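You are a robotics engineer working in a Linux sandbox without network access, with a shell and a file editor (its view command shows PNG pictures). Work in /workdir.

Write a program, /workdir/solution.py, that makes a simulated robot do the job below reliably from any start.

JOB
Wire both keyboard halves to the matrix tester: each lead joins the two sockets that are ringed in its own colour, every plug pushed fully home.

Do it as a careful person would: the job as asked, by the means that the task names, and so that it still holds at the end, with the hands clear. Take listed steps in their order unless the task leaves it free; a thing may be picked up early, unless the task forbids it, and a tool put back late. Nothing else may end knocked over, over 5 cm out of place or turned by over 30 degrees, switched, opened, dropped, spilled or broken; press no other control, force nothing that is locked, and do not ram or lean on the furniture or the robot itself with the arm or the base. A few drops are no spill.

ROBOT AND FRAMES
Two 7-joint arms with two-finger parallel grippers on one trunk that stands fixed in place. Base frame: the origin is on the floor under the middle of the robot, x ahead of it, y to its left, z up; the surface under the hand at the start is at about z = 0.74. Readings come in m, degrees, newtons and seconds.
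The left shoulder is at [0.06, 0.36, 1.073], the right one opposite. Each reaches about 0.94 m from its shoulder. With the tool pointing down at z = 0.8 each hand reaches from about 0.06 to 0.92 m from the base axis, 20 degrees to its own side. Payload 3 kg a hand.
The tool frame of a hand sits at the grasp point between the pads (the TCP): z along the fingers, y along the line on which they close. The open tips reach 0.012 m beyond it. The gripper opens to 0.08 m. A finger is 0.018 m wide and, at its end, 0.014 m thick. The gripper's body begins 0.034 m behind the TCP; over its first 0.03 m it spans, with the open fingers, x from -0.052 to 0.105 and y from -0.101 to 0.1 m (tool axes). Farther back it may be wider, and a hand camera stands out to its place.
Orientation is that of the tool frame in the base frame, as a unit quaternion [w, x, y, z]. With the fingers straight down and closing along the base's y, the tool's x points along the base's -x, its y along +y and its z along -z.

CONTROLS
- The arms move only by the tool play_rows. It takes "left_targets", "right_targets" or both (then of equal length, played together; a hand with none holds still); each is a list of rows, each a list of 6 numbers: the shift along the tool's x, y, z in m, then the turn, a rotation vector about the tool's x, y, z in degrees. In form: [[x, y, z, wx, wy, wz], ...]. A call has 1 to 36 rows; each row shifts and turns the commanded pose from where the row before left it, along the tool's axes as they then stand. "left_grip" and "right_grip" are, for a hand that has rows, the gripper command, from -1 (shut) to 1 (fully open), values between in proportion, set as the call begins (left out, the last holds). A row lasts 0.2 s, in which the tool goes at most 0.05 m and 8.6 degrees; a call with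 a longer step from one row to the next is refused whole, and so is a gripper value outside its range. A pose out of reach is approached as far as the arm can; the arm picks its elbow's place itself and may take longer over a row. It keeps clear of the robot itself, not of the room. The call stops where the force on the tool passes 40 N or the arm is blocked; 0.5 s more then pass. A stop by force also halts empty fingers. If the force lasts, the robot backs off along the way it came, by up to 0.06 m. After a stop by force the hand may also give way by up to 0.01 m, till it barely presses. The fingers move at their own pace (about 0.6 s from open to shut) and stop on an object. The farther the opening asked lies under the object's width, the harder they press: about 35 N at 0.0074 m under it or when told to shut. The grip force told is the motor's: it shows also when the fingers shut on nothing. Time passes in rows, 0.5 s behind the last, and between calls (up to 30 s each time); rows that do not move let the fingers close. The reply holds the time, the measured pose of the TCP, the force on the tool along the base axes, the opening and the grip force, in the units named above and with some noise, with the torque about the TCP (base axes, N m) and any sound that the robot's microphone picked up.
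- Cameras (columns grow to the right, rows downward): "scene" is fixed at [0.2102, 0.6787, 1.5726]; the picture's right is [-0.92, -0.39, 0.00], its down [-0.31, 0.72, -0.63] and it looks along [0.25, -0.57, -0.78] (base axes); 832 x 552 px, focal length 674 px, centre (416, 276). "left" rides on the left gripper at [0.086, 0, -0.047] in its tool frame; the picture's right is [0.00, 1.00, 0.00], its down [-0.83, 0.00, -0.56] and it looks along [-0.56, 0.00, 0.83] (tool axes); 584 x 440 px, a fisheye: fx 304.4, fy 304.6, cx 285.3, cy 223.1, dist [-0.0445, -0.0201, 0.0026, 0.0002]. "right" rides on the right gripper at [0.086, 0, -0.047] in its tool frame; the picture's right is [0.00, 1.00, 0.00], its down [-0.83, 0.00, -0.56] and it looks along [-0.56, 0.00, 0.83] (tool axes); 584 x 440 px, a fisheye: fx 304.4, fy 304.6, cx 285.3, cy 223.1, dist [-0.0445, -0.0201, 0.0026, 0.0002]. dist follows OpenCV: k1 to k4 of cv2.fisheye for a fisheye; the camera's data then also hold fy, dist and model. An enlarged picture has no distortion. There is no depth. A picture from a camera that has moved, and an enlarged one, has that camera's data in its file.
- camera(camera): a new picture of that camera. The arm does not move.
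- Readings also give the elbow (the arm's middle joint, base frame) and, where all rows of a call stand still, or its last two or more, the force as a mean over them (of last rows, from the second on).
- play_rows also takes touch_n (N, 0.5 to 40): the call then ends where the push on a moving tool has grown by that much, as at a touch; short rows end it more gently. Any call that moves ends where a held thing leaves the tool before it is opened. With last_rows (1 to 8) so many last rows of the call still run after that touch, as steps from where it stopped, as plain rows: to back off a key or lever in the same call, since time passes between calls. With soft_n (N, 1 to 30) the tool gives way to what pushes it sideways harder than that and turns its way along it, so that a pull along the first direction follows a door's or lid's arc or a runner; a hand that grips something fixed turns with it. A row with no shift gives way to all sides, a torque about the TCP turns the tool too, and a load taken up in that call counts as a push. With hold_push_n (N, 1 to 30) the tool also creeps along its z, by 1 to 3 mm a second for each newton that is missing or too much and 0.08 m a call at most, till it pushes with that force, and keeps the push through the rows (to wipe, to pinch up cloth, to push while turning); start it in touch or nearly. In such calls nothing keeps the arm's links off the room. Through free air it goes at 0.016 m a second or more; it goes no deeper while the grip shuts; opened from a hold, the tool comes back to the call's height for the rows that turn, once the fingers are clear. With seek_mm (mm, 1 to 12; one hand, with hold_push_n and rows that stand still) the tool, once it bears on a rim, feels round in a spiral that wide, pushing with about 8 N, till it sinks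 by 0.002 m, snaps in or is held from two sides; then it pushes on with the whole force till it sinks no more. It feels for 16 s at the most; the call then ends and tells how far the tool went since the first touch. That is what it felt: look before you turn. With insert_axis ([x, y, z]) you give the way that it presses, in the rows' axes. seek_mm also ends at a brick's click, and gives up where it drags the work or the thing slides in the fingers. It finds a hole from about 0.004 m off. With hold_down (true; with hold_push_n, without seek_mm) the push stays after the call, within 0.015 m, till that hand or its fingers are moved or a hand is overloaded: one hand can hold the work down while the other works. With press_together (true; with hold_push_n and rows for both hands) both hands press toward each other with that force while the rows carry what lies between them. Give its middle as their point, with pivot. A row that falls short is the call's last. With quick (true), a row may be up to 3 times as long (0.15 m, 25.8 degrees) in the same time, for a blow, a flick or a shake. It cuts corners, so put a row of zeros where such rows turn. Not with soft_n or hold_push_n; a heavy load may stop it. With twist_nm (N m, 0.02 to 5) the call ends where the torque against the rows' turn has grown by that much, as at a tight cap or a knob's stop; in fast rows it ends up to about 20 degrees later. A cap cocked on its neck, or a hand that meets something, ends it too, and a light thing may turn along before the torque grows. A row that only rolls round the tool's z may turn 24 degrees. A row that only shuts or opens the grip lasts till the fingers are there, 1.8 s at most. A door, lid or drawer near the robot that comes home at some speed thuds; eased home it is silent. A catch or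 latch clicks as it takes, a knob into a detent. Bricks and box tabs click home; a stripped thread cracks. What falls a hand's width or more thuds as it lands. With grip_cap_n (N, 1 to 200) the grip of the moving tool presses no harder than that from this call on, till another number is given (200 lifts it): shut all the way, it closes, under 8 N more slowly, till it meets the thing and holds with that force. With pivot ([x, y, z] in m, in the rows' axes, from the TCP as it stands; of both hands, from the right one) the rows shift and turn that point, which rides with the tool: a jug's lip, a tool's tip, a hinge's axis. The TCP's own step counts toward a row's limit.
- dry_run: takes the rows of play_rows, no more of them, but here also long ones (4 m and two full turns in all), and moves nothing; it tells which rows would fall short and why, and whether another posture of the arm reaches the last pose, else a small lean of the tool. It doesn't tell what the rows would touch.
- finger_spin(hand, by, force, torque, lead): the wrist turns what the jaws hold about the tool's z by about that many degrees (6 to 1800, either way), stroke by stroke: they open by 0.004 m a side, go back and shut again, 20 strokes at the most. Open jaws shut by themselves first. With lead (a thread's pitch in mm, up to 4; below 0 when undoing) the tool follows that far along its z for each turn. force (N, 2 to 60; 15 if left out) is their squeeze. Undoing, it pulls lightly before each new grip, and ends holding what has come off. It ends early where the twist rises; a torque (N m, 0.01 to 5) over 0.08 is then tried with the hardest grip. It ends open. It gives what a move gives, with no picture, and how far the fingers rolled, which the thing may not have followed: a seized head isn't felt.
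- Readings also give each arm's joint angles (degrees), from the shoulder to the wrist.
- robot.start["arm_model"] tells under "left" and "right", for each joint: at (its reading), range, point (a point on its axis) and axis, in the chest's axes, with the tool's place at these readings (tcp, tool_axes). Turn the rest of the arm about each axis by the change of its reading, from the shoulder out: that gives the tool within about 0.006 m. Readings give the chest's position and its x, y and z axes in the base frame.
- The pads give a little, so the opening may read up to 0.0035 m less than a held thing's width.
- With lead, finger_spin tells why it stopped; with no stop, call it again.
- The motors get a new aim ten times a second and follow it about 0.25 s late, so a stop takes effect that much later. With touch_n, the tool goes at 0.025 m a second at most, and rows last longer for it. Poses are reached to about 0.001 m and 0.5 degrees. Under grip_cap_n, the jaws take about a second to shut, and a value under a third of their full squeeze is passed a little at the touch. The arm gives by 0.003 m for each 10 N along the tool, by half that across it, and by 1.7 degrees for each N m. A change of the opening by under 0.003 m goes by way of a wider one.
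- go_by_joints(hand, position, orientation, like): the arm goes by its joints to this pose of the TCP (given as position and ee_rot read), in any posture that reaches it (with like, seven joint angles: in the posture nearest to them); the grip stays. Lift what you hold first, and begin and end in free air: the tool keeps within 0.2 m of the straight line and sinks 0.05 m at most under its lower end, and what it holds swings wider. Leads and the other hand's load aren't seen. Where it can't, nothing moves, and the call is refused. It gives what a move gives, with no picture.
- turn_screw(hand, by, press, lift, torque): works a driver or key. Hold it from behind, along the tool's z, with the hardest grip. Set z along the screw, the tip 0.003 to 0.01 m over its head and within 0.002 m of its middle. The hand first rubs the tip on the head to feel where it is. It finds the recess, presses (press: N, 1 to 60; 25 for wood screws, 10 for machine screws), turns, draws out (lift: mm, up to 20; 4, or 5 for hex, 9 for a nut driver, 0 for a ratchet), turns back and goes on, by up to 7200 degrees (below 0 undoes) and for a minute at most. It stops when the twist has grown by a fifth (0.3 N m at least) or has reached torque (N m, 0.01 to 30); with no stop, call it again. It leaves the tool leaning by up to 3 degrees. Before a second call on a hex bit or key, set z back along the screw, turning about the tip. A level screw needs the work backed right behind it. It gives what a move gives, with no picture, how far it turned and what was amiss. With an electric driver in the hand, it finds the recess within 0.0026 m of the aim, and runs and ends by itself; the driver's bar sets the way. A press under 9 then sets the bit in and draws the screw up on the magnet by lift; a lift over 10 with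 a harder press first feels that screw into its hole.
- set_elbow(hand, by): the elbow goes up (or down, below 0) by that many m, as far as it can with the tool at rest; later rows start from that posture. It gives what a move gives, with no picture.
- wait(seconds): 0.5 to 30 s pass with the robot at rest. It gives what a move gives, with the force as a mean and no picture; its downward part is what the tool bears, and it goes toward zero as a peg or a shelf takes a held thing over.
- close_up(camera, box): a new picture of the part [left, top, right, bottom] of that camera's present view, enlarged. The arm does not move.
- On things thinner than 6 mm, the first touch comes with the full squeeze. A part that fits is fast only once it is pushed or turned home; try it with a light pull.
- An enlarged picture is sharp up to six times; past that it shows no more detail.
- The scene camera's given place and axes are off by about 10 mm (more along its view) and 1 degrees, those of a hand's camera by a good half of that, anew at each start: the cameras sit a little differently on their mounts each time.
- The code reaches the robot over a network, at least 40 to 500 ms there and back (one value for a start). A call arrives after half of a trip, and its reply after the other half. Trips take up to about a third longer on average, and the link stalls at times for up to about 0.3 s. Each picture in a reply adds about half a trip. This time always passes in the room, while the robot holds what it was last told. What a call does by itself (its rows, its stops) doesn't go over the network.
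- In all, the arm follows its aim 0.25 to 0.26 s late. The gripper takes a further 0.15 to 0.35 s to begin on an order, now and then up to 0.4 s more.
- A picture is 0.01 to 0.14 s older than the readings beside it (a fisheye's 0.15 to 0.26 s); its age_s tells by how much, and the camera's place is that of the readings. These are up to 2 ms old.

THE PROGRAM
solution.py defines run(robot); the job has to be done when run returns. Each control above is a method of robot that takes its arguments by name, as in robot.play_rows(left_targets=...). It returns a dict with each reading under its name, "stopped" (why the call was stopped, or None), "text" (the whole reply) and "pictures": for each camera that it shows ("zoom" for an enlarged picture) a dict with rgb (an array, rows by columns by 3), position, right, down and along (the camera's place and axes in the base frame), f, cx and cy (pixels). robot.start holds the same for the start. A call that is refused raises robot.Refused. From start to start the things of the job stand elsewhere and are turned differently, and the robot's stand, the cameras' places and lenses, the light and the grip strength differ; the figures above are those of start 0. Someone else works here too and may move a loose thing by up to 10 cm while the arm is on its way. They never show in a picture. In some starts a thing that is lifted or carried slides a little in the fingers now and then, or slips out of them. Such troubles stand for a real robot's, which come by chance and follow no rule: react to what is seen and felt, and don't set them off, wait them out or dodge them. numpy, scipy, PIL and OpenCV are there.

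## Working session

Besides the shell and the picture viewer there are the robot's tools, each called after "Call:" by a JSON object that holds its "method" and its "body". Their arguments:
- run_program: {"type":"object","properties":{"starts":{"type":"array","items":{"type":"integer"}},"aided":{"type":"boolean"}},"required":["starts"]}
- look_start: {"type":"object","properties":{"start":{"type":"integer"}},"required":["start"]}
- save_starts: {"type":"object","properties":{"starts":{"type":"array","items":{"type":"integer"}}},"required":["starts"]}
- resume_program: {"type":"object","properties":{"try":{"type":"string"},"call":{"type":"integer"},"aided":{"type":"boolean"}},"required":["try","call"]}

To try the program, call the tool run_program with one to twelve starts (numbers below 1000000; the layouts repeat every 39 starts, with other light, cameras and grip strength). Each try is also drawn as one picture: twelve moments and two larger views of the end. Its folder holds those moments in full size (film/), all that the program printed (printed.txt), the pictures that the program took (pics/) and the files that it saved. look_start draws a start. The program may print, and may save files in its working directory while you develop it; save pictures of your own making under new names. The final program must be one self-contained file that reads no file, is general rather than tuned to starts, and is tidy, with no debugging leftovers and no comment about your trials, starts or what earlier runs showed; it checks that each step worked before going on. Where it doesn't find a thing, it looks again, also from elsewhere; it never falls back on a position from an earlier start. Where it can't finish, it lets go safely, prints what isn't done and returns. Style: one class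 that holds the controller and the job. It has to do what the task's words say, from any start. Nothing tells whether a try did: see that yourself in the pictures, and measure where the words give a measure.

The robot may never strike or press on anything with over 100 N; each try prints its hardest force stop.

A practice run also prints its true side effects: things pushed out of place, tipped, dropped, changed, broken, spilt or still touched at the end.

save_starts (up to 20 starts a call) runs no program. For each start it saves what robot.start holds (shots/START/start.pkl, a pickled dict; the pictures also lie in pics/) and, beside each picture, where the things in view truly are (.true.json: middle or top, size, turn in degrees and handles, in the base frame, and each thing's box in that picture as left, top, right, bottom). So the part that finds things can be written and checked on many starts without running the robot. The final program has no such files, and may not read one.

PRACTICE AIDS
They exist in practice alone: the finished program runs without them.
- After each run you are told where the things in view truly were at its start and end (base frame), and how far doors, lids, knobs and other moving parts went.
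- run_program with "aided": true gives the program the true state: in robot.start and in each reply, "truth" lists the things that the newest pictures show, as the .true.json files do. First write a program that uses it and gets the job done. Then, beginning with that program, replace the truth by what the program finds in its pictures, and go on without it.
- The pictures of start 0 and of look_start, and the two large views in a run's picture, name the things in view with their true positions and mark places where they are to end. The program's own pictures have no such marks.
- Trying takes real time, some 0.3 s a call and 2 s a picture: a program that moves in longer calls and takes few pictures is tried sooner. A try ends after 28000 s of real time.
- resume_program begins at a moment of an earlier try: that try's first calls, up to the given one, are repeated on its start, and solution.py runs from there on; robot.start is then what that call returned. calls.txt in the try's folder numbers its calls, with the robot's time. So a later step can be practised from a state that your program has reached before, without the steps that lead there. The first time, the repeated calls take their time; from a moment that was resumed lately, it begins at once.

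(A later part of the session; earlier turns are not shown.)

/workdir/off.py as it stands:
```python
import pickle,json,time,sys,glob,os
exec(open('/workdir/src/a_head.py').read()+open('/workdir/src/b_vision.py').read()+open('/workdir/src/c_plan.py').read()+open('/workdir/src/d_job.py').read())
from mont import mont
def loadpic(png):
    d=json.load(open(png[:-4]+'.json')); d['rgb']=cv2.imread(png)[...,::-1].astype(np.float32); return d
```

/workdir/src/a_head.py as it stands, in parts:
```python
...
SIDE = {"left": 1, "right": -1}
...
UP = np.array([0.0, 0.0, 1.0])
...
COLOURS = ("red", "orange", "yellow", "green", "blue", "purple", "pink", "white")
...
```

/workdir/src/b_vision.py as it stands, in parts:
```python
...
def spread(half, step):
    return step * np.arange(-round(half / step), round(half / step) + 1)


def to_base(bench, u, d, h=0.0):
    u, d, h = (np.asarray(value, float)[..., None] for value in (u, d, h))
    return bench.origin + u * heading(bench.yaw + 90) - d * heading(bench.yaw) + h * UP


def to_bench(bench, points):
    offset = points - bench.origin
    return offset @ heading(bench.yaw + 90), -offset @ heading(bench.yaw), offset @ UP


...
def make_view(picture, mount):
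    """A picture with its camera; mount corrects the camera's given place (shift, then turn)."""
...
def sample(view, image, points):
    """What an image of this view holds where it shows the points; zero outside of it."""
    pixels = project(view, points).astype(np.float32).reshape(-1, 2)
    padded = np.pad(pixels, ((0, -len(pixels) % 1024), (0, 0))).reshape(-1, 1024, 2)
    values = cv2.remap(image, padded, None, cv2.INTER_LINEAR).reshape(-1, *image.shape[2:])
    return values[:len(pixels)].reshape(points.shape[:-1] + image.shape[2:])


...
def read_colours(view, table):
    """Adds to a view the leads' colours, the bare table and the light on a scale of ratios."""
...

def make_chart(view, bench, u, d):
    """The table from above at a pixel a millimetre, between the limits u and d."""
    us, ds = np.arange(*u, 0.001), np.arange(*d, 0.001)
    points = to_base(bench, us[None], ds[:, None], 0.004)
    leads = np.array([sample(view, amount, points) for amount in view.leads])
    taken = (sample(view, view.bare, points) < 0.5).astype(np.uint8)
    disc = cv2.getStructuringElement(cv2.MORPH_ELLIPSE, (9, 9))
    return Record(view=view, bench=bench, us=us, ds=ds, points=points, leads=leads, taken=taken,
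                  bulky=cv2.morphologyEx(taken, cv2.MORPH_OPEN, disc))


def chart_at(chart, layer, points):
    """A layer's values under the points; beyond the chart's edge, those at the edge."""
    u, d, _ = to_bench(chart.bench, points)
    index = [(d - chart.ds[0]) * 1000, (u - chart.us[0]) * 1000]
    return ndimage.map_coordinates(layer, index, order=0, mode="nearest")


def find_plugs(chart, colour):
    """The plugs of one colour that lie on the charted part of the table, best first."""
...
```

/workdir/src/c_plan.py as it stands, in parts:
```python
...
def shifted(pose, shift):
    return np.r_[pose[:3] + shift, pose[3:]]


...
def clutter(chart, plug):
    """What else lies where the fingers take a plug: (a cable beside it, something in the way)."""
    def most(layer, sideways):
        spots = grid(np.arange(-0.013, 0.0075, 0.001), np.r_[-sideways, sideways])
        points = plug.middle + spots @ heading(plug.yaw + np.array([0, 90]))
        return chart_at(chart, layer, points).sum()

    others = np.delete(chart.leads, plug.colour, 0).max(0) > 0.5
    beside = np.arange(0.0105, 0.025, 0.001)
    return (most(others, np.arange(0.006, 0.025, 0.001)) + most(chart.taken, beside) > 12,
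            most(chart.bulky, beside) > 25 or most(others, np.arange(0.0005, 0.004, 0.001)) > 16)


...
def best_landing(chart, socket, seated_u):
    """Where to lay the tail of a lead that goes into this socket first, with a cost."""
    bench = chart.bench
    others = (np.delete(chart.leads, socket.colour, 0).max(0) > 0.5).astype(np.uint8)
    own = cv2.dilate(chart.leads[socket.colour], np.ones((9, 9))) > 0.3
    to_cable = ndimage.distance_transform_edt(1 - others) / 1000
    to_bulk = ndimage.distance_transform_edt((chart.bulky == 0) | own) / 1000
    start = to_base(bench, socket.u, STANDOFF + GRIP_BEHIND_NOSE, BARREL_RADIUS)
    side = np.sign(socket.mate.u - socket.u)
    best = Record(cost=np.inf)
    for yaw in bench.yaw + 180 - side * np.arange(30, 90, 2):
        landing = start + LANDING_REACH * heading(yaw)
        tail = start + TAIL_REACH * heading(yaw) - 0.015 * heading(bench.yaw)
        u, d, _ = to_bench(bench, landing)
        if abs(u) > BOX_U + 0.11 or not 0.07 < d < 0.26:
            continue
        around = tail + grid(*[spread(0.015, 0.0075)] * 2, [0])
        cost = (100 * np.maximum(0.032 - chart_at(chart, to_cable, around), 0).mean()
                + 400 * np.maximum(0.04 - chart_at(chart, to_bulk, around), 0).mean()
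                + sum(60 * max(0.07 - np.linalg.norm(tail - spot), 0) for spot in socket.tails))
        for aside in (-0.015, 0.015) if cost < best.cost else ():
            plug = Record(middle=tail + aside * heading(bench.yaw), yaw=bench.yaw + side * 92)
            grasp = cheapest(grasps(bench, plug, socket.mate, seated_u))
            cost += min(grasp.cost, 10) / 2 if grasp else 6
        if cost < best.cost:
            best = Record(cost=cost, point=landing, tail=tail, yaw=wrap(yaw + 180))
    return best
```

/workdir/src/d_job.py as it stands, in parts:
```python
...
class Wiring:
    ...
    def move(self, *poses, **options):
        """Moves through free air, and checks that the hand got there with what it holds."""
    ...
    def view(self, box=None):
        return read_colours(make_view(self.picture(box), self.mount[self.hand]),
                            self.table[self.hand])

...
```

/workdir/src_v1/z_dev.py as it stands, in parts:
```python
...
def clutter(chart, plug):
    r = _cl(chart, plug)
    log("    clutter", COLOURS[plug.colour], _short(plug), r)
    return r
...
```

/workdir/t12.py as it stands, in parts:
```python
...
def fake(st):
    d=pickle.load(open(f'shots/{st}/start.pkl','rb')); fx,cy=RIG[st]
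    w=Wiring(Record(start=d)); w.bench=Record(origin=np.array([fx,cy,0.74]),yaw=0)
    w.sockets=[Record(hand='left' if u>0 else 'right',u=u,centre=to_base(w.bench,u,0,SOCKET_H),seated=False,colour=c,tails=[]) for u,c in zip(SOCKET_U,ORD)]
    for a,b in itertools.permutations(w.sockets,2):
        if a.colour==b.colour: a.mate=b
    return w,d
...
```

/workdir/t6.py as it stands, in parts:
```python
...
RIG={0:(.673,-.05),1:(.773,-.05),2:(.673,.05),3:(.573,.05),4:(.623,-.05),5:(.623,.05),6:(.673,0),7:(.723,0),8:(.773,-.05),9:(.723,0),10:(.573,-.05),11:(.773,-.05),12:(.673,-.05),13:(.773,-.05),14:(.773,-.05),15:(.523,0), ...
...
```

```bash
cd /workdir && cat src/d_job.py
```

```text
# ---------------------------------------------------------------------------- the job

class Setback(Exception):
    """A step did not work out."""


class Wiring:
    """The controller and the job.  One hand works at a time, while the other is parked."""

    def __init__(self, robot):
        self.robot = robot
        self.readings = dict(robot.start)
        self.hand = "right"
        self.aim = np.zeros(6)
        self.aim = self.pose()
        self.holding = self.snapped = False
        self.mount = {hand: np.zeros(6) for hand in SIDE}
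        self.table = {}
        self.bench = None
        self.sockets = []
        self.tried = []

    # ------------------------------------------------------------------------ moving and seeing

    def call(self, control, **arguments):
        reply = getattr(self.robot, control)(**arguments)
        self.readings.update(reply)
        self.snapped |= "snap" in reply["text"]
        return reply

    def reading(self, name):
        return self.readings[f"{self.hand}_{name}"]

    def pose(self):
        """The measured pose, with its yaw counted the way the wrist has turned."""
        w, x, y, z = self.reading("ee_rot")
        yaw, roll, lean = Rotation.from_quat([x, y, z, w]).as_euler("ZXY", degrees=True)
        near = self.aim[3:]
        return np.r_[self.reading("position"), near + wrap([yaw, 180 - lean, roll] - near)]

    def play(self, *poses, step=0.04, still=0, opening=None, **guard):
        """Moves through the poses; tells whether that ended without a stop."""
        rows = make_rows(self.aim, poses, step) + [[0.0] * 6] * still
        if opening is not None:
            guard[self.hand + "_grip"] = opening / 0.04 - 1
        start, self.aim = self.aim, poses[-1]
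        for first in range(0, len(rows), 36):
            guard[self.hand + "_targets"] = rows[first:first + 36]
            if self.call("play_rows", **guard)["stopped"]:
                self.aim = (start + poses[-1]) / 2
                self.aim = self.pose()
                return False
        return True

    def move(self, *poses, **options):
        """Moves through free air, and checks that the hand got there with what it holds."""
        free = self.play(*poses, **options)
        if self.holding and self.reading("width") < BARREL_RADIUS:
            raise Setback("the plug has left the fingers")
        miss = np.abs(self.pose() - poses[-1])
        if not free or miss[:3].max() > 0.008 or miss[3:].max() > 4:
            self.aim = self.pose()
            raise Setback(f"the {self.hand} hand did not get there: {self.readings['stopped']}")

    def steer(self, pose, **options):
        """A short move that also makes up for the arm's present error."""
        return self.play(self.aim + pose - self.pose(), **options)

    def reaches(self, *poses):
        rows = make_rows(self.aim, poses, 0.2, 30)
        return "fall short" not in self.robot.dry_run(**{self.hand + "_targets": rows})["text"]

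    def untwist(self):
        """Brings an elbow that has wandered sideways back over the shoulder and the wrist."""
        joints = np.array(self.reading("joint angles"))
        if abs(joints[2]) > 15:
            joints[[0, 2, 4]] = joints[0] + joints[2] * np.cos(np.radians(joints[1])), 0, 0
            with contextlib.suppress(self.robot.Refused):
                self.call("go_by_joints", hand=self.hand, position=self.reading("position"),
                          orientation=self.reading("ee_rot"), like=joints.tolist())
                self.aim = self.pose()

    def at_height(self, pose, height):
        return np.r_[pose[:2], self.bench.origin[2] + height, pose[3:]]

    def over_open_table(self, height):
        """The pose at that height nearest to the present one, away from boxes, edge and wall."""
        u, d, _ = to_bench(self.bench, self.aim[:3])
        spot = to_base(self.bench, np.clip(u, -0.44, 0.44), np.clip(d, 0.14, 0.21), height)
        return np.r_[spot, self.aim[3:5], 0]

    def park(self):
        self.move(PARKED * [1, SIDE[self.hand], 1, 1, 1, 1])

    def use(self, hand):
        if hand != self.hand:
            self.park()
            self.hand = hand
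            self.aim = self.pose()

    def picture(self, box=None):
        if box:
            picture = self.call("close_up", camera=self.hand, box=box)["pictures"]["zoom"]
        else:
            picture = self.call("camera", camera=self.hand)["pictures"][self.hand]
        return {**picture, "rgb": np.asarray(picture["rgb"], np.float32)}

    def view(self, box=None):
        return read_colours(make_view(self.picture(box), self.mount[self.hand]),
                            self.table[self.hand])

    # ------------------------------------------------------------------------ finding the sockets

    def find_sockets(self):
        benches, sockets, seen = [], [], []
        for hand, side in SIDE.items():
            socket_u = SOCKET_U[SOCKET_U * side > 0]
            for x, y in ((0.45, 0.15), (0.6, 0.1), (0.35, 0.2), (0.55, 0.3)):
                found = self.attempt(self.calibrate_hand, hand, (x, y * side, 1.05), socket_u)
                if found:
                    break
            else:
                raise Setback(f"the {hand} sockets were not found")
            bench, colours = found
            benches.append(bench)
            seen += [chroma(np.median(colour, 0), self.table[hand]) for colour in colours]
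            sockets += [Record(hand=hand, u=u, centre=to_base(bench, u, 0, SOCKET_H), seated=False,
                               tails=[]) for u in socket_u]
        unlike = np.linalg.norm(np.array(seen)[:, None] - np.repeat(TINT_CHROMA, 2, 0), axis=-1)
        for socket, column in zip(sockets, linear_sum_assignment(unlike ** 2)[1]):
            socket.colour = column // 2
        for socket, other in itertools.permutations(sockets, 2):
            if socket.colour == other.colour:
                socket.mate = other
        left, right = (to_base(bench, side * BOX_U / 2, 0)
                       for bench, side in zip(benches, SIDE.values()))
        self.bench = Record(origin=(left + right) / 2, yaw=bearing(left - right) - 90)
        self.sockets = sockets

    def calibrate_hand(self, hand, lookout, socket_u):
        """Finds the boxes from a lookout, then looks at the rings from several sides."""
        self.use(hand)
        self.move(np.r_[lookout, 0, 0, 0], still=1, opening=0.08)
        bench = find_bench(make_view(self.picture(), np.zeros(6)))
        if not bench:
            raise Setback("the boxes are not in view")
        middle = to_base(bench, socket_u.mean(), 0, SOCKET_H)
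        pictures = []
        for way, dip, distance, yaw, pitch in RING_LOOKS:
            camera = middle - distance * heading(bench.yaw + way, -dip)
            self.move(look_pose(camera, bench.yaw + yaw, pitch), still=2)
            pictures.append(self.picture())
        bench, self.mount[hand], colours = calibrate(pictures, bench, socket_u)
        if min(map(len, colours)) < 3:
            raise Setback("not all of the rings were seen well")
        view = make_view(pictures[-1], self.mount[hand])
        spots = grid(socket_u.mean() + spread(0.12, 0.004), np.arange(0.03, 0.2, 0.004))
        self.table[hand] = np.median(sample(view, view.rgb, to_base(bench, *spots.T)), 0)
        return bench, colours

    # ------------------------------------------------------------------------ choosing a plug

    def seated_u(self):
        return np.array([socket.u for socket in self.sockets if socket.seated])

    def survey(self, hand, u, d):
        """Looks down on the table before the boxes."""
        self.use(hand)
        camera = to_base(self.bench, u * SIDE[hand], d, 0.32)
        self.move(look_pose(camera, self.bench.yaw, -20), still=1, opening=0.08)
        self.untwist()
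        limits = sorted(SIDE[hand] * (u + np.array([-0.36, 0.38])))
        return make_chart(self.view(), self.bench, limits, (0.004, 0.33))

    def loose_plugs(self, chart, colour):
        """The plugs of a colour on the chart, but for those that are in their sockets."""
        taken = [project(chart.view, socket.centre - BARREL / 2 * heading(self.bench.yaw))
                 for socket in self.sockets if socket.seated and socket.colour == colour]
        return [plug for plug in find_plugs(chart, colour)
                if all(np.linalg.norm(project(chart.view, plug.middle) - pixel) > 20
                       for pixel in taken)]

    def choices(self, chart, sockets):
        """The grasps that would fill one of the sockets.  Leads near the boxes come first."""
        choices = []
        for colour in {socket.colour for socket in sockets}:
            plugs = self.loose_plugs(chart, colour)
            lane = chart.ds @ chart.leads[colour].sum(1) / (chart.leads[colour].sum() + 1)
            for socket in (socket for socket in sockets if plugs and socket.colour == colour):
                landing = (None if socket.mate.seated
                           else best_landing(chart, socket, self.seated_u()))
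                for plug in plugs:
                    grasp = cheapest(grasps(self.bench, plug, socket, self.seated_u()))
                    if grasp:
                        cable, blocked = clutter(chart, plug)
                        tries = sum(np.linalg.norm(plug.middle - spot) < 0.01
                                    for spot in self.tried)
                        grasp.landing, grasp.doubtful = landing, blocked or tries > 1
                        grasp.cost += (40 * lane + 2 * cable + 4 * tries + 30 * grasp.doubtful
                                       + (landing.cost if landing else 0))
                        choices.append(grasp)
        return [grasp for grasp in choices if grasp.cost < np.inf]

    def urgent(self, choices):
        """The choices for leads that other leads, once wired, could bury."""
        places = [(grasp.plug.colour, *to_bench(self.bench, grasp.plug.middle))
                  for grasp in choices if not grasp.doubtful]
        safe = {colour for colour, u, d, _ in places if abs(u) > BOX_U or d > LOOPS_D}
        return [grasp for grasp in choices if not grasp.doubtful and grasp.plug.colour not in safe]

    # ------------------------------------------------------------------------ picking and carrying

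    def pick(self, grasp):
        """Takes a lying plug after a closer look."""
        self.tried.append(grasp.plug.middle)
        self.use(grasp.hand)
        above = self.at_height(grasp.pose, TRAVEL_H)
        if not self.reaches(above, grasp.pose):
            raise Setback("the plug is out of reach")
        self.move(above, still=1, opening=OPENING)
        view = self.view()
        plug = fit_plug(view, grasp.plug.colour, grasp.plug.middle, grasp.plug.yaw, 0.012, 30)
        poses = [other.pose for other in grasps(self.bench, plug, grasp.socket, self.seated_u())
                 if other.hand == self.hand and abs(other.pose[3] - above[3]) < 60]
        if plug.match < PLUG_MATCH or not poses:
            raise Setback("the plug does not lie as it was seen")
        u, d, _ = to_bench(self.bench, plug.middle)
        chart = make_chart(view, self.bench, (u - 0.04, u + 0.04), (d - 0.04, d + 0.04))
        if clutter(chart, plug)[1] and not grasp.doubtful:
            raise Setback("something is in the fingers' way")
        self.come_down(min(poses, key=lambda pose: abs(pose[4] - above[4])), 0.003)
        self.close_on_plug()

    def come_down(self, pose, beyond):
        """Lowers the open fingers around a plug, slowly at the end and only till they touch."""
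        self.move(shifted(pose, 0.016 * UP))
        self.steer(shifted(pose, -beyond * UP), step=0.0015, touch_n=3)
        if self.pose()[2] > pose[2] + 2.5 * CABLE_RADIUS:
            raise Setback("the hand met something on its way down")

    def close_on_plug(self):
        self.play(self.aim, opening=0)
        self.holding = 0.009 < self.reading("width") < 0.0128
        if not self.holding:
            raise Setback(f"the fingers did not close on one plug ({self.reading('width')} m)")

    def open_fingers(self):
        self.holding = False
        self.play(self.aim, opening=OPENING)

    def unplug(self, socket, gap):
        """Draws the plug out of a socket and holds it before that."""
        hold = cheapest(holds(self.bench, socket))
        self.use(hold.hand)
        pose = socket_pose(self.bench, socket, hold.pitch, gap)
        self.move(self.at_height(pose, TRAVEL_H), opening=OPENING)
        self.come_down(pose, 0)
        try:
            self.close_on_plug()
        finally:
            socket.seated = not self.holding and self.reading("width") > BARREL_RADIUS
        self.move(shifted(self.aim, (gap - STANDOFF) * heading(self.bench.yaw)), step=0.005)

    def carry(self, socket, landing):
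        """Brings the held plug before its socket; a free tail is laid down on the way."""
        pitch = self.aim[4]
        before = socket_pose(self.bench, socket, pitch, STANDOFF)
        self.move(shifted(self.aim, 0.012 * UP), step=0.01)
        if landing:
            path = [np.r_[landing.point + reach * heading(landing.yaw)
                          + (height - BARREL_RADIUS) * UP, landing.yaw, pitch, 0]
                    for reach, height in LAYING]
            self.move(self.at_height(self.aim, TRAVEL_H), self.over_open_table(HANG_H), path[0],
                      step=0.025, still=4)
            self.move(*path[1:], self.at_height(before, TRAVEL_H), before, step=0.02)
        else:
            slack = 0.02 * unit((socket.mate.centre - self.aim[:3]) * [1, 1, 0])
            self.move(self.at_height(shifted(self.aim, slack), TRAVEL_H),
                      self.at_height(before, TRAVEL_H), before, step=0.025)

    # ------------------------------------------------------------------------ plugging in

    def insert(self, socket):
        """Plugs in what the hand holds before a socket, and lifts the hand away."""
        ahead, across = heading(self.bench.yaw + np.array([0, 90]))
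        for aside, up in HOLE_SEARCH:
            home, nose = self.home_pose(socket)
            home = shifted(home, aside * across + up * UP)
            if self.enter(home):
                snapped = self.press_home(home)
                if snapped and nose > SHORTEST_NOSE:
                    socket.seated = True
                    self.open_fingers()
                    self.move(self.at_height(self.aim, TRAVEL_H))
                    return
                if nose <= SHORTEST_NOSE and self.way_to(home) < PIN / 2:
                    self.open_fingers()
                    self.steer(shifted(self.pose(), (nose - GRIP_BEHIND_NOSE) * ahead), step=0.005)
                    self.close_on_plug()
            self.move(shifted(self.aim, (self.way_to(home) - STANDOFF) * ahead), step=0.006)
        raise Setback("the plug does not go in")

    def home_pose(self, socket):
        """Looks at the held plug: the pose that has it home, and how far its nose stands out."""
        ahead, pose = heading(self.bench.yaw), self.pose()
        axes = tool_axes(pose[3:])
        plug = fit_held(self.view(BETWEEN_FINGERS),
                        pose[:3] + 0.007 * axes[:, 2] + GRIP_BEHIND_NOSE * ahead, ahead)
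        if plug.match < HELD_MATCH:
            raise Setback("the plug is not seen well between the fingers")
        nose, axis = (plug.nose - pose[:3]) @ axes, plug.axis @ axes
        level = pose[4] - np.degrees(np.arcsin(plug.axis[2]))
        options = []
        for pitch in np.arange(-9, 23):
            angles = (self.bench.yaw, pitch, 0)
            tip = tool_axes(angles) @ (nose + PIN * axis)
            home = np.r_[socket.centre + PIN * ahead - tip, angles]
            options.append(Record(pose=home, cost=abs(pitch - level) + 2 * strain(self.hand, home)))
        best = cheapest(options)
        if best.cost > 12 or abs(best.pose[4] - level) > 7:
            raise Setback("the plug sits askew between the fingers")
        return best.pose, -nose[0]

    def way_to(self, pose):
        return (pose - self.pose())[:3] @ heading(self.bench.yaw)

    def push(self):
        return -np.dot(self.reading("force"), heading(self.bench.yaw))

    def enter(self, home):
        """Lines the pin up with the hole and eases it in; tells whether it went in."""
        ahead = heading(self.bench.yaw)
        lined_up = shifted(home, -(PIN + 0.003) * ahead)
        for _ in range(4):
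            self.steer(lined_up, step=0.008, touch_n=7)
            if np.linalg.norm(np.cross((lined_up - self.pose())[:3], ahead)) < 0.0006:
                break
        free = self.steer(shifted(home, (0.005 - PIN) * ahead), step=0.0015, still=2, touch_n=8)
        return free and self.push() < 7 and self.way_to(home) < PIN - 0.002

    def press_home(self, home):
        """Pushes the plug till it has snapped in and bears on the socket, then eases off."""
        ahead = heading(self.bench.yaw)
        self.snapped = False
        self.play(shifted(self.aim, (self.way_to(home) + 0.005) * ahead), step=0.003, still=2)
        for force in (20, 30):
            if not (self.snapped and self.push() > 12):
                self.play(shifted(self.aim, (force - self.push()) / STIFFNESS * ahead), still=2)
        bears = self.push() > 12 and self.way_to(home) < 0.003
        self.play(shifted(self.aim, -max(self.push() - 2, 0) / STIFFNESS * ahead), step=0.003)
        return self.snapped and bears

    def let_go(self):
        """Lays down what the hand may hold, and lifts the hand clear."""
        if self.holding and self.reading("width") > BARREL_RADIUS:
            height = max(self.aim[2] - self.bench.origin[2], 0.06)
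            for _ in range(2):
                if self.play(self.over_open_table(height), self.over_open_table(0.04), step=0.02):
                    break
                self.untwist()
            self.play(self.at_height(self.aim, 0.015), step=0.002, touch_n=3)
        self.open_fingers()
        self.play(shifted(self.aim, max(TABLE_Z + TRAVEL_H - self.aim[2], 0) * UP))

    # ------------------------------------------------------------------------ the whole

    def attempt(self, step, *arguments):
        """Does a step and gives its result; after a setback it lets go and gives None."""
        try:
            return step(*arguments)
        except (Setback, self.robot.Refused) as setback:
            print("Setback:", setback)
            self.let_go()
            return None

    def wire_one(self, hand, only_urgent):
        """Goes one plug further on a hand's side; gives False if there is nothing to do."""
        free = [socket for socket in self.sockets if socket.hand == hand and not socket.seated]
        wanted = [socket for socket in free
                  if socket.mate.seated and len(socket.mate.tails) < 3] or free
        begun = next((socket.mate for socket in wanted if socket.mate.seated), None)
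        if not free:
            return False
        charts, choices = [], []
        for look in TABLE_LOOKS:
            charts.append(self.survey(hand, *look))
            choices += self.choices(charts[-1], wanted)
            if only_urgent and not begun:
                choices = self.urgent(choices)
                if not choices:
                    return False
            grasp = cheapest(choices)
            if grasp and not grasp.doubtful:
                break
        if begun and (not grasp or grasp.doubtful and len(begun.tails) < 3):
            socket, landing = begun, best_landing(charts[0], begun, self.seated_u())
            self.unplug(socket, 0)
        elif grasp:
            socket, landing = grasp.socket, grasp.landing
            self.pick(grasp)
        else:
            raise Setback("no plug can be taken")
        self.carry(socket, landing)
        self.insert(socket)
        if landing:
            socket.tails.append(landing.tail)
        return True

    def wire_side(self, hand, only_urgent=False):
        for _ in range(14):
            if self.attempt(self.wire_one, hand, only_urgent) is False:
                return

    def replug(self, socket, gap):
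        self.unplug(socket, gap)
        self.insert(socket)

    def inspect(self, hand, u):
        """Looks at four sockets and sees to any plug that is not home; tells if all four were."""
        self.use(hand)
        self.move(look_pose(to_base(self.bench, u, 0.13, 0.17), self.bench.yaw, 0), still=2,
                  opening=0.08)
        view = self.view(FOUR_SOCKETS)
        well = True
        for socket in (socket for socket in self.sockets if abs(socket.u - u) < 0.06):
            gap = seat_gap(view, socket, self.bench.yaw)
            if gap is None or gap > 0.0015:
                well = False
                if socket.seated:
                    self.attempt(self.replug, socket, gap or 0)
            else:
                socket.seated = True
        return well

    def wire_all(self):
        """Tells whether every plug was seen to be home in the end."""
        self.find_sockets()
        for hand in reversed(SIDE):
            self.wire_side(hand, only_urgent=True)
        for _ in range(4):
            for hand in SIDE:
                self.wire_side(hand)
            if all([self.attempt(self.inspect, hand, SIDE[hand] * u)
                    for hand in reversed(SIDE) for u in (0.261, 0.075)]):
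                return True
        return False

    def work(self):
        done = self.attempt(self.wire_all)
        self.attempt(self.park)
        if done:
            print("All eight leads are wired.")
        else:
            wired = {COLOURS[socket.colour] for socket in self.sockets
                     if socket.seated and socket.mate.seated}
            print("The job is not done.  Leads not wired:",
                  ", ".join(colour for colour in COLOURS if colour not in wired)
                  or "none, but not every plug was seen to be home")


def run(robot):
    Wiring(robot).work()
```

```bash
cd /workdir && cat src/z_dev.py build.sh rec.py && cat > t21.py <<'E'
from t12 import *
ims=[]
for st,h,col,uu in ((6,'right',6,-46),(9,'right',6,-32),(11,'left',2,40),(11,'left',0,32),(16,'right',4,3),(19,'left',2,44)):
    w,d=fake(st); b=w.bench
    p=dict(d['pictures'][h]); p['rgb']=p['rgb'].astype(np.float32); v=make_view(p,np.zeros(6))
    P=to_base(b,SIDE[h]*np.linspace(0.02,0.4,40)[None],np.linspace(0.03,0.2,30)[:,None]); c=sample(v,v.rgb,P).reshape(-1,3); T=np.median(c[c.max(1)>20],0)
    read_colours(v,T); ch=make_chart(v,b,sorted((-0.16*SIDE[h],0.58*SIDE[h])),(0.004,0.33))
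    for pl in find_plugs(ch,col):
        u,dd,_=to_bench(b,pl.middle)
        if abs(u*100-uu)<1.5:
            P=to_base(b,u-spread(0.06,0.0003)[None],dd+spread(0.06,0.0003)[:,None],0.004)
            im=sample(v,v.rgb,P); bl=chart_at(ch,ch.bulky,P.reshape(-1,3)).reshape(P.shape[:2])
            im=np.clip(im*1.3,0,255).astype(np.uint8)
            cs,_=cv2.findContours(bl.astype(np.uint8),cv2.RETR_LIST,cv2.CHAIN_APPROX_NONE); cv2.drawContours(im,cs,-1,(0,255,255),1)
            print(st,COLOURS[col],round(u,3),round(dd,3),pl.yaw,clutter(ch,pl)); ims.append(im[...,::-1].copy())
cv2.imwrite('view/doubt.png',np.vstack([np.hstack(ims[:3]),np.hstack(ims[3:6])]))
E
python3 t21.py
```

```text
# ---- development logging
import time, pickle, traceback, sys
np.set_printoptions(suppress=True, precision=4, linewidth=200)
_LOG = open("log.txt", "w", buffering=1)
_T0 = time.time()
_N = [0]
_W = [None]
def log(*a):
    print(*a, file=_LOG)
def _short(v):
    if isinstance(v, Record):
        return "{" + " ".join(f"{k}={COLOURS[x] if k == 'colour' and np.isscalar(x) else _short(x)}" for k, x in vars(v).items() if k not in ("mate", "view", "leads", "taken", "bulky", "points", "us", "ds", "rgb", "bare", "bench", "axes", "focal", "dist", "light", "centre", "tails", "seated")) + "}"
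    if isinstance(v, (list, tuple)):
        return "[" + ", ".join(_short(x) for x in v[:2]) + ("...]" if len(v) > 2 else "]")
    if isinstance(v, (float, np.floating)):
        return "%.4g" % v
    if isinstance(v, np.ndarray):
        return "(" + " ".join("%.4f" % x if abs(x) < 2 and k < 3 else "%.1f" % x for k, x in enumerate(v.ravel()[:8])) + ")"
    return str(v)[:60]
_call0 = Wiring.call
def _call(self, control, **arguments):
    reply = _call0(self, control, **arguments)
    _N[0] += 1
    h = self.hand
    if control == "play_rows":
        log("  #%d t=%.0f/%.0f %s %d rows" % (_N[0], reply["time_s"], time.time() - _T0, h[0], len(arguments[h + "_targets"])), _short(self.pose()),
            "err", np.round((self.pose() - self.aim)[:3] * 1e3, 1), "F", reply[h + "_force"], "w", reply[h + "_width"], "j3=%.0f ey=%.2f" % (reply[h + "_joint angles"][2], reply[h + "_elbow"][1]),
            *[f"{k[-4:]}={v:.2g}" for k, v in arguments.items() if "targets" not in k], "STOP " + reply["stopped"][11:100] if reply["stopped"] else "", reply.get("heard") or "")
    else:
        log("  #%d %s" % (_N[0], control), {k: v for k, v in arguments.items() if k in ("camera", "box")})
        if control != "go_by_joints":
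            if "truth" in reply and _W[0] is not None:
                log("     truth", [(t["centre"], t.get("tilt")) for t in reply["truth"] if t["name"] == COLOURS[_W[0]] + " plug"])
            _STATE["pics"][_N[0]] = {h: self.pose()}
    return reply
Wiring.call = _call
_reaches = Wiring.reaches
def _reaches2(self, *poses):
    _N[0] += 1
    r = _reaches(self, *poses)
    if not r: log("  #%d dry" % _N[0], r)
    return r
Wiring.reaches = _reaches2
_STATE = {"pics": {}, "events": [], "seated": {}}
def _trace(owner, name, show=True, result=True):
    f = owner[name] if isinstance(owner, dict) else getattr(owner, name)
    def g(*a, **k):
        args = a if isinstance(owner, dict) else a[1:]
        if name == "pick": _W[0] = args[0].plug.colour
        if name == "unplug": _W[0] = args[0].colour
        if show: log(">", name, *[_short(x) for x in args])
        if name in ("insert", "pick"): _STATE["events"].append((name, _N[0], pickle.loads(pickle.dumps(args))))
        t = time.process_time()
        try:
            r = f(*a, **k)
        except Setback as e:
            if not getattr(e, "told", 0): log("!!", name, e)
            e.told = 1
            raise
        if result and (r is not None or name == "seat_gap"): log("<", name, _short(r), "cpu %.1f" % (time.process_time() - t))
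        if not isinstance(owner, dict):
            s = a[0]
            _STATE["seated"][_N[0]] = [(x.seated, list(x.tails)) for x in s.sockets]
            _STATE.update(mount=s.mount, table=s.table, bench=s.bench, sockets=s.sockets)
            pickle.dump(_STATE, open("state.pkl", "wb"))
        return r
    if isinstance(owner, dict): owner[name] = g
    else: setattr(owner, name, g)
for _n in ("find_sockets", "calibrate_hand", "survey", "pick", "carry", "insert", "let_go", "inspect", "unplug", "park", "fetch"):
    if hasattr(Wiring, _n): _trace(Wiring, _n, True, _n == "inspect")
for _n in ("home_pose", "enter", "press_home", "wire_one"):
    _trace(Wiring, _n, False, _n != "wire_one")
for _n in ("fit_held", "seat_gap"):
    _trace(globals(), _n, False)
_fp, _ch = fit_plug, Wiring.choices
def fit_plug(view, colour, middle, yaw, search, turn):
    r = _fp(view, colour, middle, yaw, search, turn)
    if turn < 180: log("    fit", _short(r))
    return r
def _choices(self, chart, sockets):
    t = time.process_time()
    r = _ch(self, chart, sockets)
    log("    choices cpu %.1f" % (time.process_time() - t), *["%s(%.0f,%.0f)>%.0f:%.1f%s" % (COLOURS[g.plug.colour][:2], *np.array(to_bench(self.bench, g.plug.middle))[:2] * 1e3, g.socket.u * 1e3, g.cost, "?" * int(g.doubtful)) for g in sorted(r, key=lambda g: g.cost)[:7]])
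    return r
Wiring.choices = _choices
_run = run
def run(robot):
    try:
        _run(robot)
    except BaseException:
        log(traceback.format_exc())
        raise
    log("END real %.0f" % (time.time() - _T0))
#!/bin/sh
cd /workdir
if [ "$1" = final ]; then cat src/a_head.py src/b_vision.py src/c_plan.py src/d_job.py > solution.py
else cat src/a_head.py src/b_vision.py src/c_plan.py src/d_job.py src/z_dev.py > solution.py; fi
python3 -m py_compile solution.py && wc -l solution.py
import re,ast
from off import *
np.set_printoptions(suppress=True,precision=2,linewidth=200)
def record(run):
    """pictures of a run in order, with call number, hand, pose, truth and context"""
    S=pickle.load(open(f'runs/{run}/state.pkl','rb'))
    files=[f for f in sorted(glob.glob(f'runs/{run}/pics/*.png'),key=lambda f:int(os.path.basename(f).split('_')[0])) if not os.path.basename(f).startswith('000_')]
    out=[]; ctx=None; L=open(f'runs/{run}/log.txt').read().split('\n')
    for i,l in enumerate(L):
        if l.startswith('> '): ctx=l.split()[1]
        m=re.match(r"  #(\d+) (camera|close_up) (.*)",l)
        if m and len(out)<len(files):
            n=int(m[1]); hand=ast.literal_eval(m[3])['camera']
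            tr=ast.literal_eval(L[i+1].strip()[6:]) if L[i+1].startswith('     truth') else []
            ev=[e for e in S['events'] if e[1]<n]
            out.append(Record(n=n,hand=hand,file=files[len(out)],ctx=ctx,truth=tr,pose=S['pics'].get(n,{}).get(hand),event=ev[-1] if ev else None,zoom=m[2]=='close_up'))
    return S,out
def getview(S,r): return read_colours(make_view(loadpic(r.file),S['mount'][r.hand]),S['table'][r.hand])
6 pink -0.462 0.012 -86.0 (np.True_, np.True_)
9 pink -0.317 0.079 -91.5 (np.True_, np.True_)
11 yellow 0.395 0.076 94.5 (np.True_, np.True_)
11 red 0.315 0.081 97.5 (np.True_, np.True_)
16 blue 0.028 0.056 84.0 (np.True_, np.True_)
19 yellow 0.444 0.057 94.0 (np.True_, np.True_)
```

View /workdir/view/doubt.png

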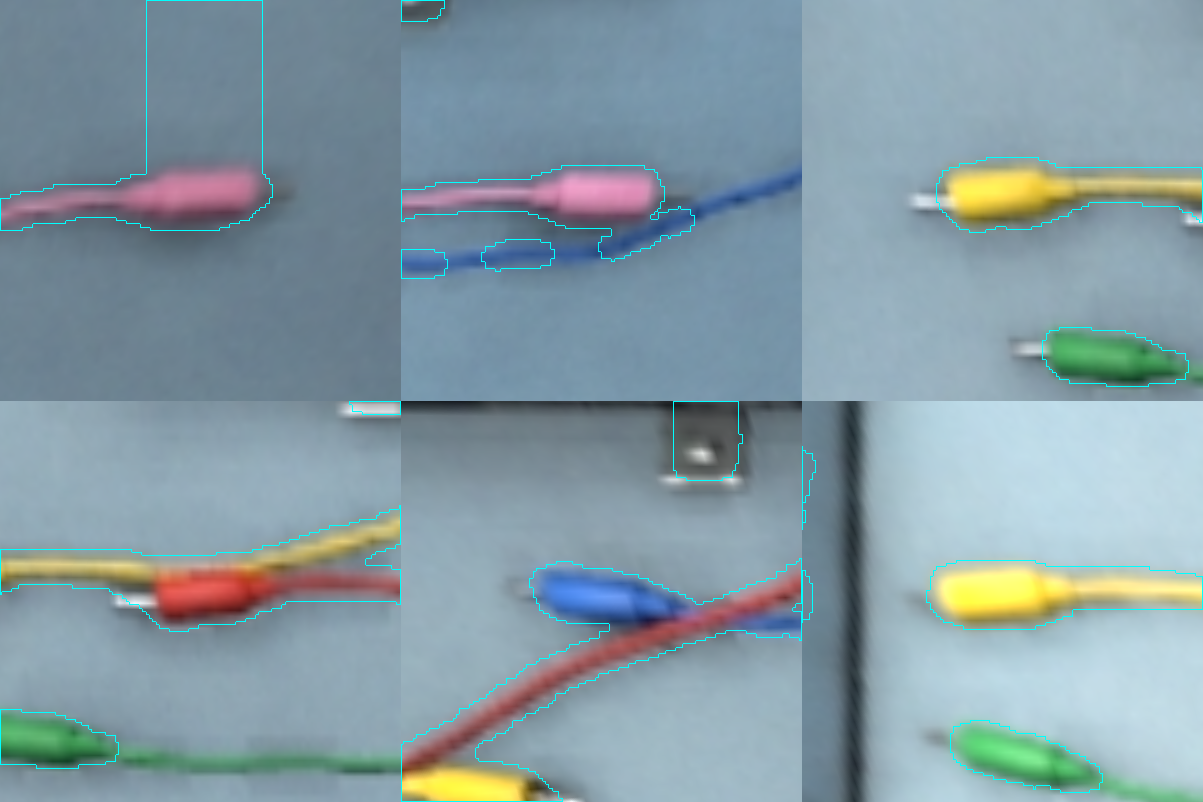

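```bash
cd /workdir && python3 - <<'E'
import json,glob
from t6 import RIG
for st in range(20):
    T={}
    for f in glob.glob(f'shots/{st}/pics/*.true.json'):
        j=json.load(open(f)); 
        L=j if isinstance(j,list) else j.get('things',j)
        for t in L: T[t['name']+str(t.get('centre',t.get('top')))]=t
    fx,cy=RIG[st]
    s=''
    for t in T.values():
        if 'plug' in t['name'] or 'socket' in t['name'] or 'lead' in t['name']: continue
        c=t.get('centre') or t.get('top') or t.get('middle')
        s+=' | %s u%.2f d%.2f h%.3f %s'%(t['name'][:14],c[1]-cy,fx-c[0],c[2]-0.74,t.get('size'))
    print(st,s[:600])
E
```

```text
0 
1 
2 
3 
4 
5 
6 
7 
8 
9 
10 
11 
12 
13 
14 
15 
16 
17 
18 
19 
```

```bash
cd /workdir && ls shots/19 shots/19/pics; head -c 900 shots/19/pics/*left.true.json; python3 - <<'E'
import cv2,glob,numpy as np
ims=[cv2.imread(glob.glob(f'/workdir/shots/{s}/pics/*scene.png')[0]) for s in (19,11,6,16)]
cv2.imwrite('/workdir/view/sc.png',np.vstack([np.hstack(ims[:2]),np.hstack(ims[2:])]))
E
```

```text
shots/19:
pics
start.pkl

shots/19/pics:
000_left.json
000_left.png
000_left.true.json
000_right.json
000_right.png
000_right.true.json
000_scene.json
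000_scene.png
000_scene.true.json
{"time_s": 0.0, "things": [{"name": "red lead", "centre": [0.579, 0.263, 0.743], "corners": [[0.577, 0.115, 0.746], [0.576, 0.411, 0.746], [0.576, 0.411, 0.746], [0.577, 0.115, 0.746]], "top_z": 0.746, "box": [219, 155, 439, 187]}, {"name": "red plug", "centre": [0.572, 0.093, 0.746], "size": [0.012, 0.012, 0.05], "yaw": -14.0, "tilt": 90, "foot_top_z": [0.74, 0.752], "box": [181, 160, 219, 174]}, {"name": "red plug", "centre": [0.58, 0.434, 0.746], "size": [0.012, 0.012, 0.05], "yaw": -13.0, "tilt": 90, "foot_top_z": [0.74, 0.752], "box": [437, 170, 463, 184]}, {"name": "orange lead", "centre": [0.456, 0.198, 0.743], "corners": [[0.461, 0.35, 0.746], [0.461, 0.35, 0.746], [0.452, 0.046, 0.746], [0.452, 0.046, 0.746]], "top_z": 0.746, "box": [154, 73, 410, 90]}, {"name": "orange plug", "centre": [0.451, 0.023, 0.746], "size": [0.012, 0.012, 0.05], "yaw": -2.0, "tilt": 90, "foot_top_z": [
```

View /workdir/view/sc.png

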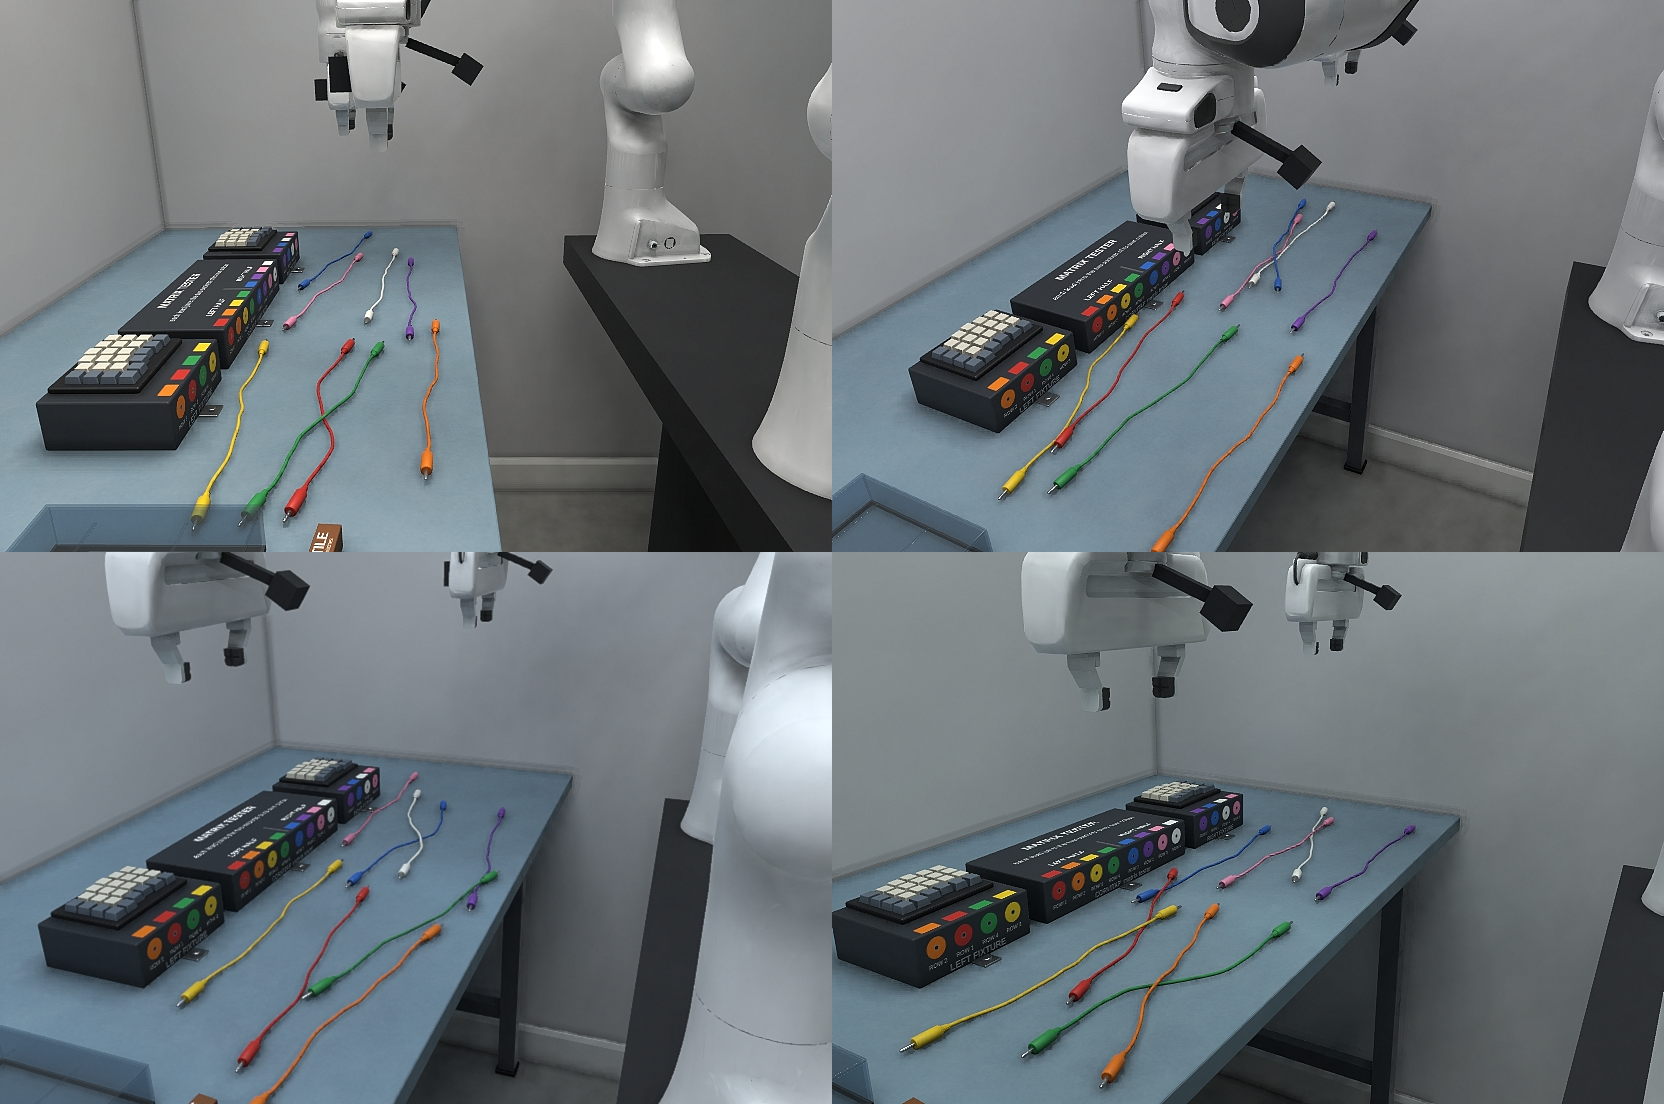

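```bash
cd /workdir && python3 - <<'E'
import re
def sub(path,a,b,cnt=1):
    s=open(path).read(); assert s.count(a)>=1,(path,a); open(path,'w').write(s.replace(a,b,cnt))
sub('src/b_vision.py','''    taken = (sample(view, view.bare, points) < 0.5).astype(np.uint8)
    disc = cv2.getStructuringElement(cv2.MORPH_ELLIPSE, (9, 9))
    return Record(view=view, bench=bench, us=us, ds=ds, points=points, leads=leads, taken=taken,
                  bulky=cv2.morphologyEx(taken, cv2.MORPH_OPEN, disc))
''','''    return Record(view=view, bench=bench, us=us, ds=ds, points=points, leads=leads,
                  barrels=np.array([wider_than(amount > 0.6, 9) for amount in leads]),
                  bulky=wider_than(sample(view, view.bare, points) < 0.5, 29))


def other_leads(layers, colour):
    return np.delete(layers, colour, 0).max(0) > 0.5
''')
sub('src/b_vision.py','''def make_chart(view''','''def wider_than(mask, width):
    disc = cv2.getStructuringElement(cv2.MORPH_ELLIPSE, (width, width))
    return cv2.morphologyEx(mask.astype(np.uint8), cv2.MORPH_OPEN, disc) > 0


def make_chart(view''')
sub('src/c_plan.py','''    others = np.delete(chart.leads, plug.colour, 0).max(0) > 0.5
    beside = np.arange(0.0105, 0.025, 0.001)
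    return (most(others, np.arange(0.006, 0.025, 0.001)) + most(chart.taken, beside) > 12,
            most(chart.bulky, beside) > 25 or most(others, np.arange(0.0005, 0.004, 0.001)) > 16)
''','''    cables = other_leads(chart.leads, plug.colour)
    solid = other_leads(chart.barrels, plug.colour) | chart.bulky
    return (covered(cables, 0.004, 0.025) > 12,
            covered(solid, 0.004, 0.024) > 25 or covered(cables, 0.0005, 0.004) > 24)
''')
sub('src/c_plan.py','''    def most(layer, sideways):
''','''    def covered(layer, inner, outer):
        sideways = np.arange(inner, outer, 0.001)
''')
sub('src/c_plan.py','''    others = (np.delete(chart.leads, socket.colour, 0).max(0) > 0.5).astype(np.uint8)
    own = cv2.dilate(chart.leads[socket.colour], np.ones((9, 9))) > 0.3
    to_cable = ndimage.distance_transform_edt(1 - others) / 1000
    to_bulk = ndimage.distance_transform_edt((chart.bulky == 0) | own) / 1000
''','''    to_cable, to_bulk = (ndimage.distance_transform_edt(~layer) / 1000 for layer in (
        other_leads(chart.leads, socket.colour),
        other_leads(chart.barrels, socket.colour) | chart.bulky))
''')
sub('src/d_job.py','''        self.move(shifted(pose, 0.016 * UP))
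''','''        self.move(shifted(pose, 0.012 * UP), step=0.005, touch_n=6)
''')
E
sed -i 's/"taken", "bulky"/"barrels", "bulky"/' src/z_dev.py; python3 t21.py; python3 t12.py
```

```text
6 pink -0.462 0.012 -86.0 (np.False_, np.True_)
9 pink -0.317 0.079 -91.5 (np.True_, np.False_)
11 yellow 0.395 0.076 94.5 (np.False_, np.False_)
11 red 0.315 0.081 97.5 (np.True_, np.False_)
16 blue 0.028 0.056 84.0 (np.True_, np.False_)
19 yellow 0.444 0.057 94.0 (np.False_, np.False_)
6 l 3s  | ye! 4.8 l(-1,7) p0 r8 s6 L0.1(33,13) | re 6.3 l(40,18) p0 r0 s28 L0.0(3,21) | or 8.3 l(47,22) p0 r0 s32 L0.0(7,21) | gr 11.6 l(28,19) p0 r0 s24 L0.0(1,22)
6 r 3s  | bl! 4.7 r(-32,12) p0 r0 s-2 L0.0(-28,17) | wh 5.7 r(-3,15) p0 r0 s-13 L0.0(-38,19) | pu 10.2 r(-31,23) p0 r0 s-6 L0.0(-28,24) | pi 30.8 r(-46,1) p0 r0 s-32 L0.0(-8,22)
8 l 2s  | ye 3.8 l(43,3) p5 r0 s6 L0.4(30,22) | re 5.4 l(37,12) p0 r0 s28 L0.0(1,14) | gr 9.1 l(39,17) p10 r0 s2 L0.0(27,21) | or 9.2 l(7,25) p0 r0 s9 L0.0(33,22)
8 r 2s  | pi 4.1 r(-38,10) p0 r0 s-9 L0.0(-36,15) | bl! 4.9 r(-2,5) p0 r-10 s-2 L0.0(-29,15) | wh 7.7 r(-39,22) p0 r0 s-13 L0.0(-36,23) | pu 10.7 r(-36,30) p0 r0 s-6 L0.0(-33,15)
9 l 2s  | ye! 5.9 l(-4,10) p0 r6 s6 L1.2(29,23) | re 6.2 l(38,15) p0 r0 s28 L0.0(3,19) | gr 8.4 l(10,21) p0 r0 s2 L0.0(26,22) | or 9.8 l(4,26) p0 r0 s9 L0.2(37,9)
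9 r 2s  | bl 3.8 r(-11,14) p0 r0 s-2 L0.0(-29,15) | pi! 6.8 r(-32,8) p0 r8 s-9 L0.0(-36,14) | wh 8.7 r(-39,21) p0 r0 s-13 L0.0(-38,19) | pu 9.2 r(-14,19) p0 r0 s-6 L0.0(-33,15)
11 l 2s  | ye 2.2 l(40,8) p0 r0 s21 L0.5(-5,18) | re! 6.6 l(-2,4) p0 r11 s13 L0.0(37,21) | gr 7.2 l(3,16) p0 r0 s24 L1.5(-1,18) | or 9.1 l(6,28) p0 r0 s32 L0.0(9,24)
11 r 2s  | pi 4.4 r(-5,12) p0 r0 s-9 L0.0(-34,20) | bl 4.6 r(-14,17) p0 r0 s-2 L0.0(-27,20) | wh 5.2 r(-48,14) p0 r0 s-13 L0.0(-38,19) | pu 9.8 r(-38,26) p0 r0 s-6 L0.0(-28,24)
12 l 2s  | re 4.3 l(40,7) p0 r0 s28 L1.1(-0,10) | ye 5.4 l(37,11) p0 r0 s21 L0.0(-7,13) | gr 8.5 l(4,25) p0 r0 s24 L0.0(2,24) | or 9.0 l(13,27) p0 r0 s9 L0.0(32,24)
12 r 3s  | pi! 4.1 r(-8,6) p0 r-9 s-32 L0.0(-4,13) | bl 4.6 r(-49,5) p0 r0 s-2 L0.4(-27,19) | wh 6.1 r(-4,19) p0 r0 s-13 L0.0(-40,15) | pu 8.5 r(-50,20) p0 r0 s-6 L0.1(-31,19)
14 l 2s  | re 4.5 l(40,15) p0 r0 s28 L0.0(6,24) | gr! 5.5 l(3,15) p10 r0 s2 L0.0(27,19) | or 8.7 l(13,24) p0 r0 s32 L0.0(9,24) | ye! 9.3 l(26,10) p0 r-6 s6 L0.0(31,19)
14 r 2s  | pi 3.0 r(-6,11) p0 r-3 s-9 L0.0(-37,10) | bl 6.6 r(-6,17) p0 r0 s-2 L0.0(-30,13) | wh 8.2 r(-14,22) p0 r0 s-28 L1.7(0,10) | pu 10.3 r(-38,25) p0 r0 s-21 L0.0(2,24)
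15 l 2s  | ye 4.1 l(38,11) p0 r0 s6 L0.3(33,13) | re! 6.4 l(0,5) p0 r10 s13 L1.7(39,16)
15 r 1s  | bl 17.3 r(-49,5) p0 r0 s-24 L16.0(-2,24)
16 l 2s  | ye 4.8 l(40,9) p0 r0 s21 L0.5(-3,22) | re! 6.2 l(27,16) p0 r0 s13 L1.1(40,15) | or 8.1 l(3,17) p0 r0 s32 L0.0(7,21) | gr 10.7 l(36,19) p0 r0 s24 L1.5(2,24)
16 r 2s  | pi 5.0 r(-7,13) p0 r0 s-9 L0.0(-33,22) | wh 6.1 r(-15,20) p0 r0 s-13 L0.0(-37,22) | bl! 7.2 r(3,6) p0 r-9 s-2 L0.1(-25,22) | pu 10.6 r(-10,26) p0 r0 s-6 L0.0(-28,24)
19 l 2s  | ye 1.7 l(44,6) p0 r0 s6 L0.0(30,21) | re 5.8 l(9,15) p0 r0 s13 L0.0(38,20) | gr 5.9 l(10,19) p0 r0 s2 L0.0(27,21) | or 9.3 l(2,27) p0 r0 s9 L0.0(32,24)
19 r 3s  | pi! 3.8 r(-33,12) p0 r0 s-9 L0.6(-37,13) | bl 4.0 r(-51,12) p0 r0 s-24 L0.8(4,11) | wh 6.7 r(-36,19) p0 r0 s-13 L0.0(-38,20) | pu 9.5 r(-30,22) p0 r0 s-21 L0.5(4,21)
```

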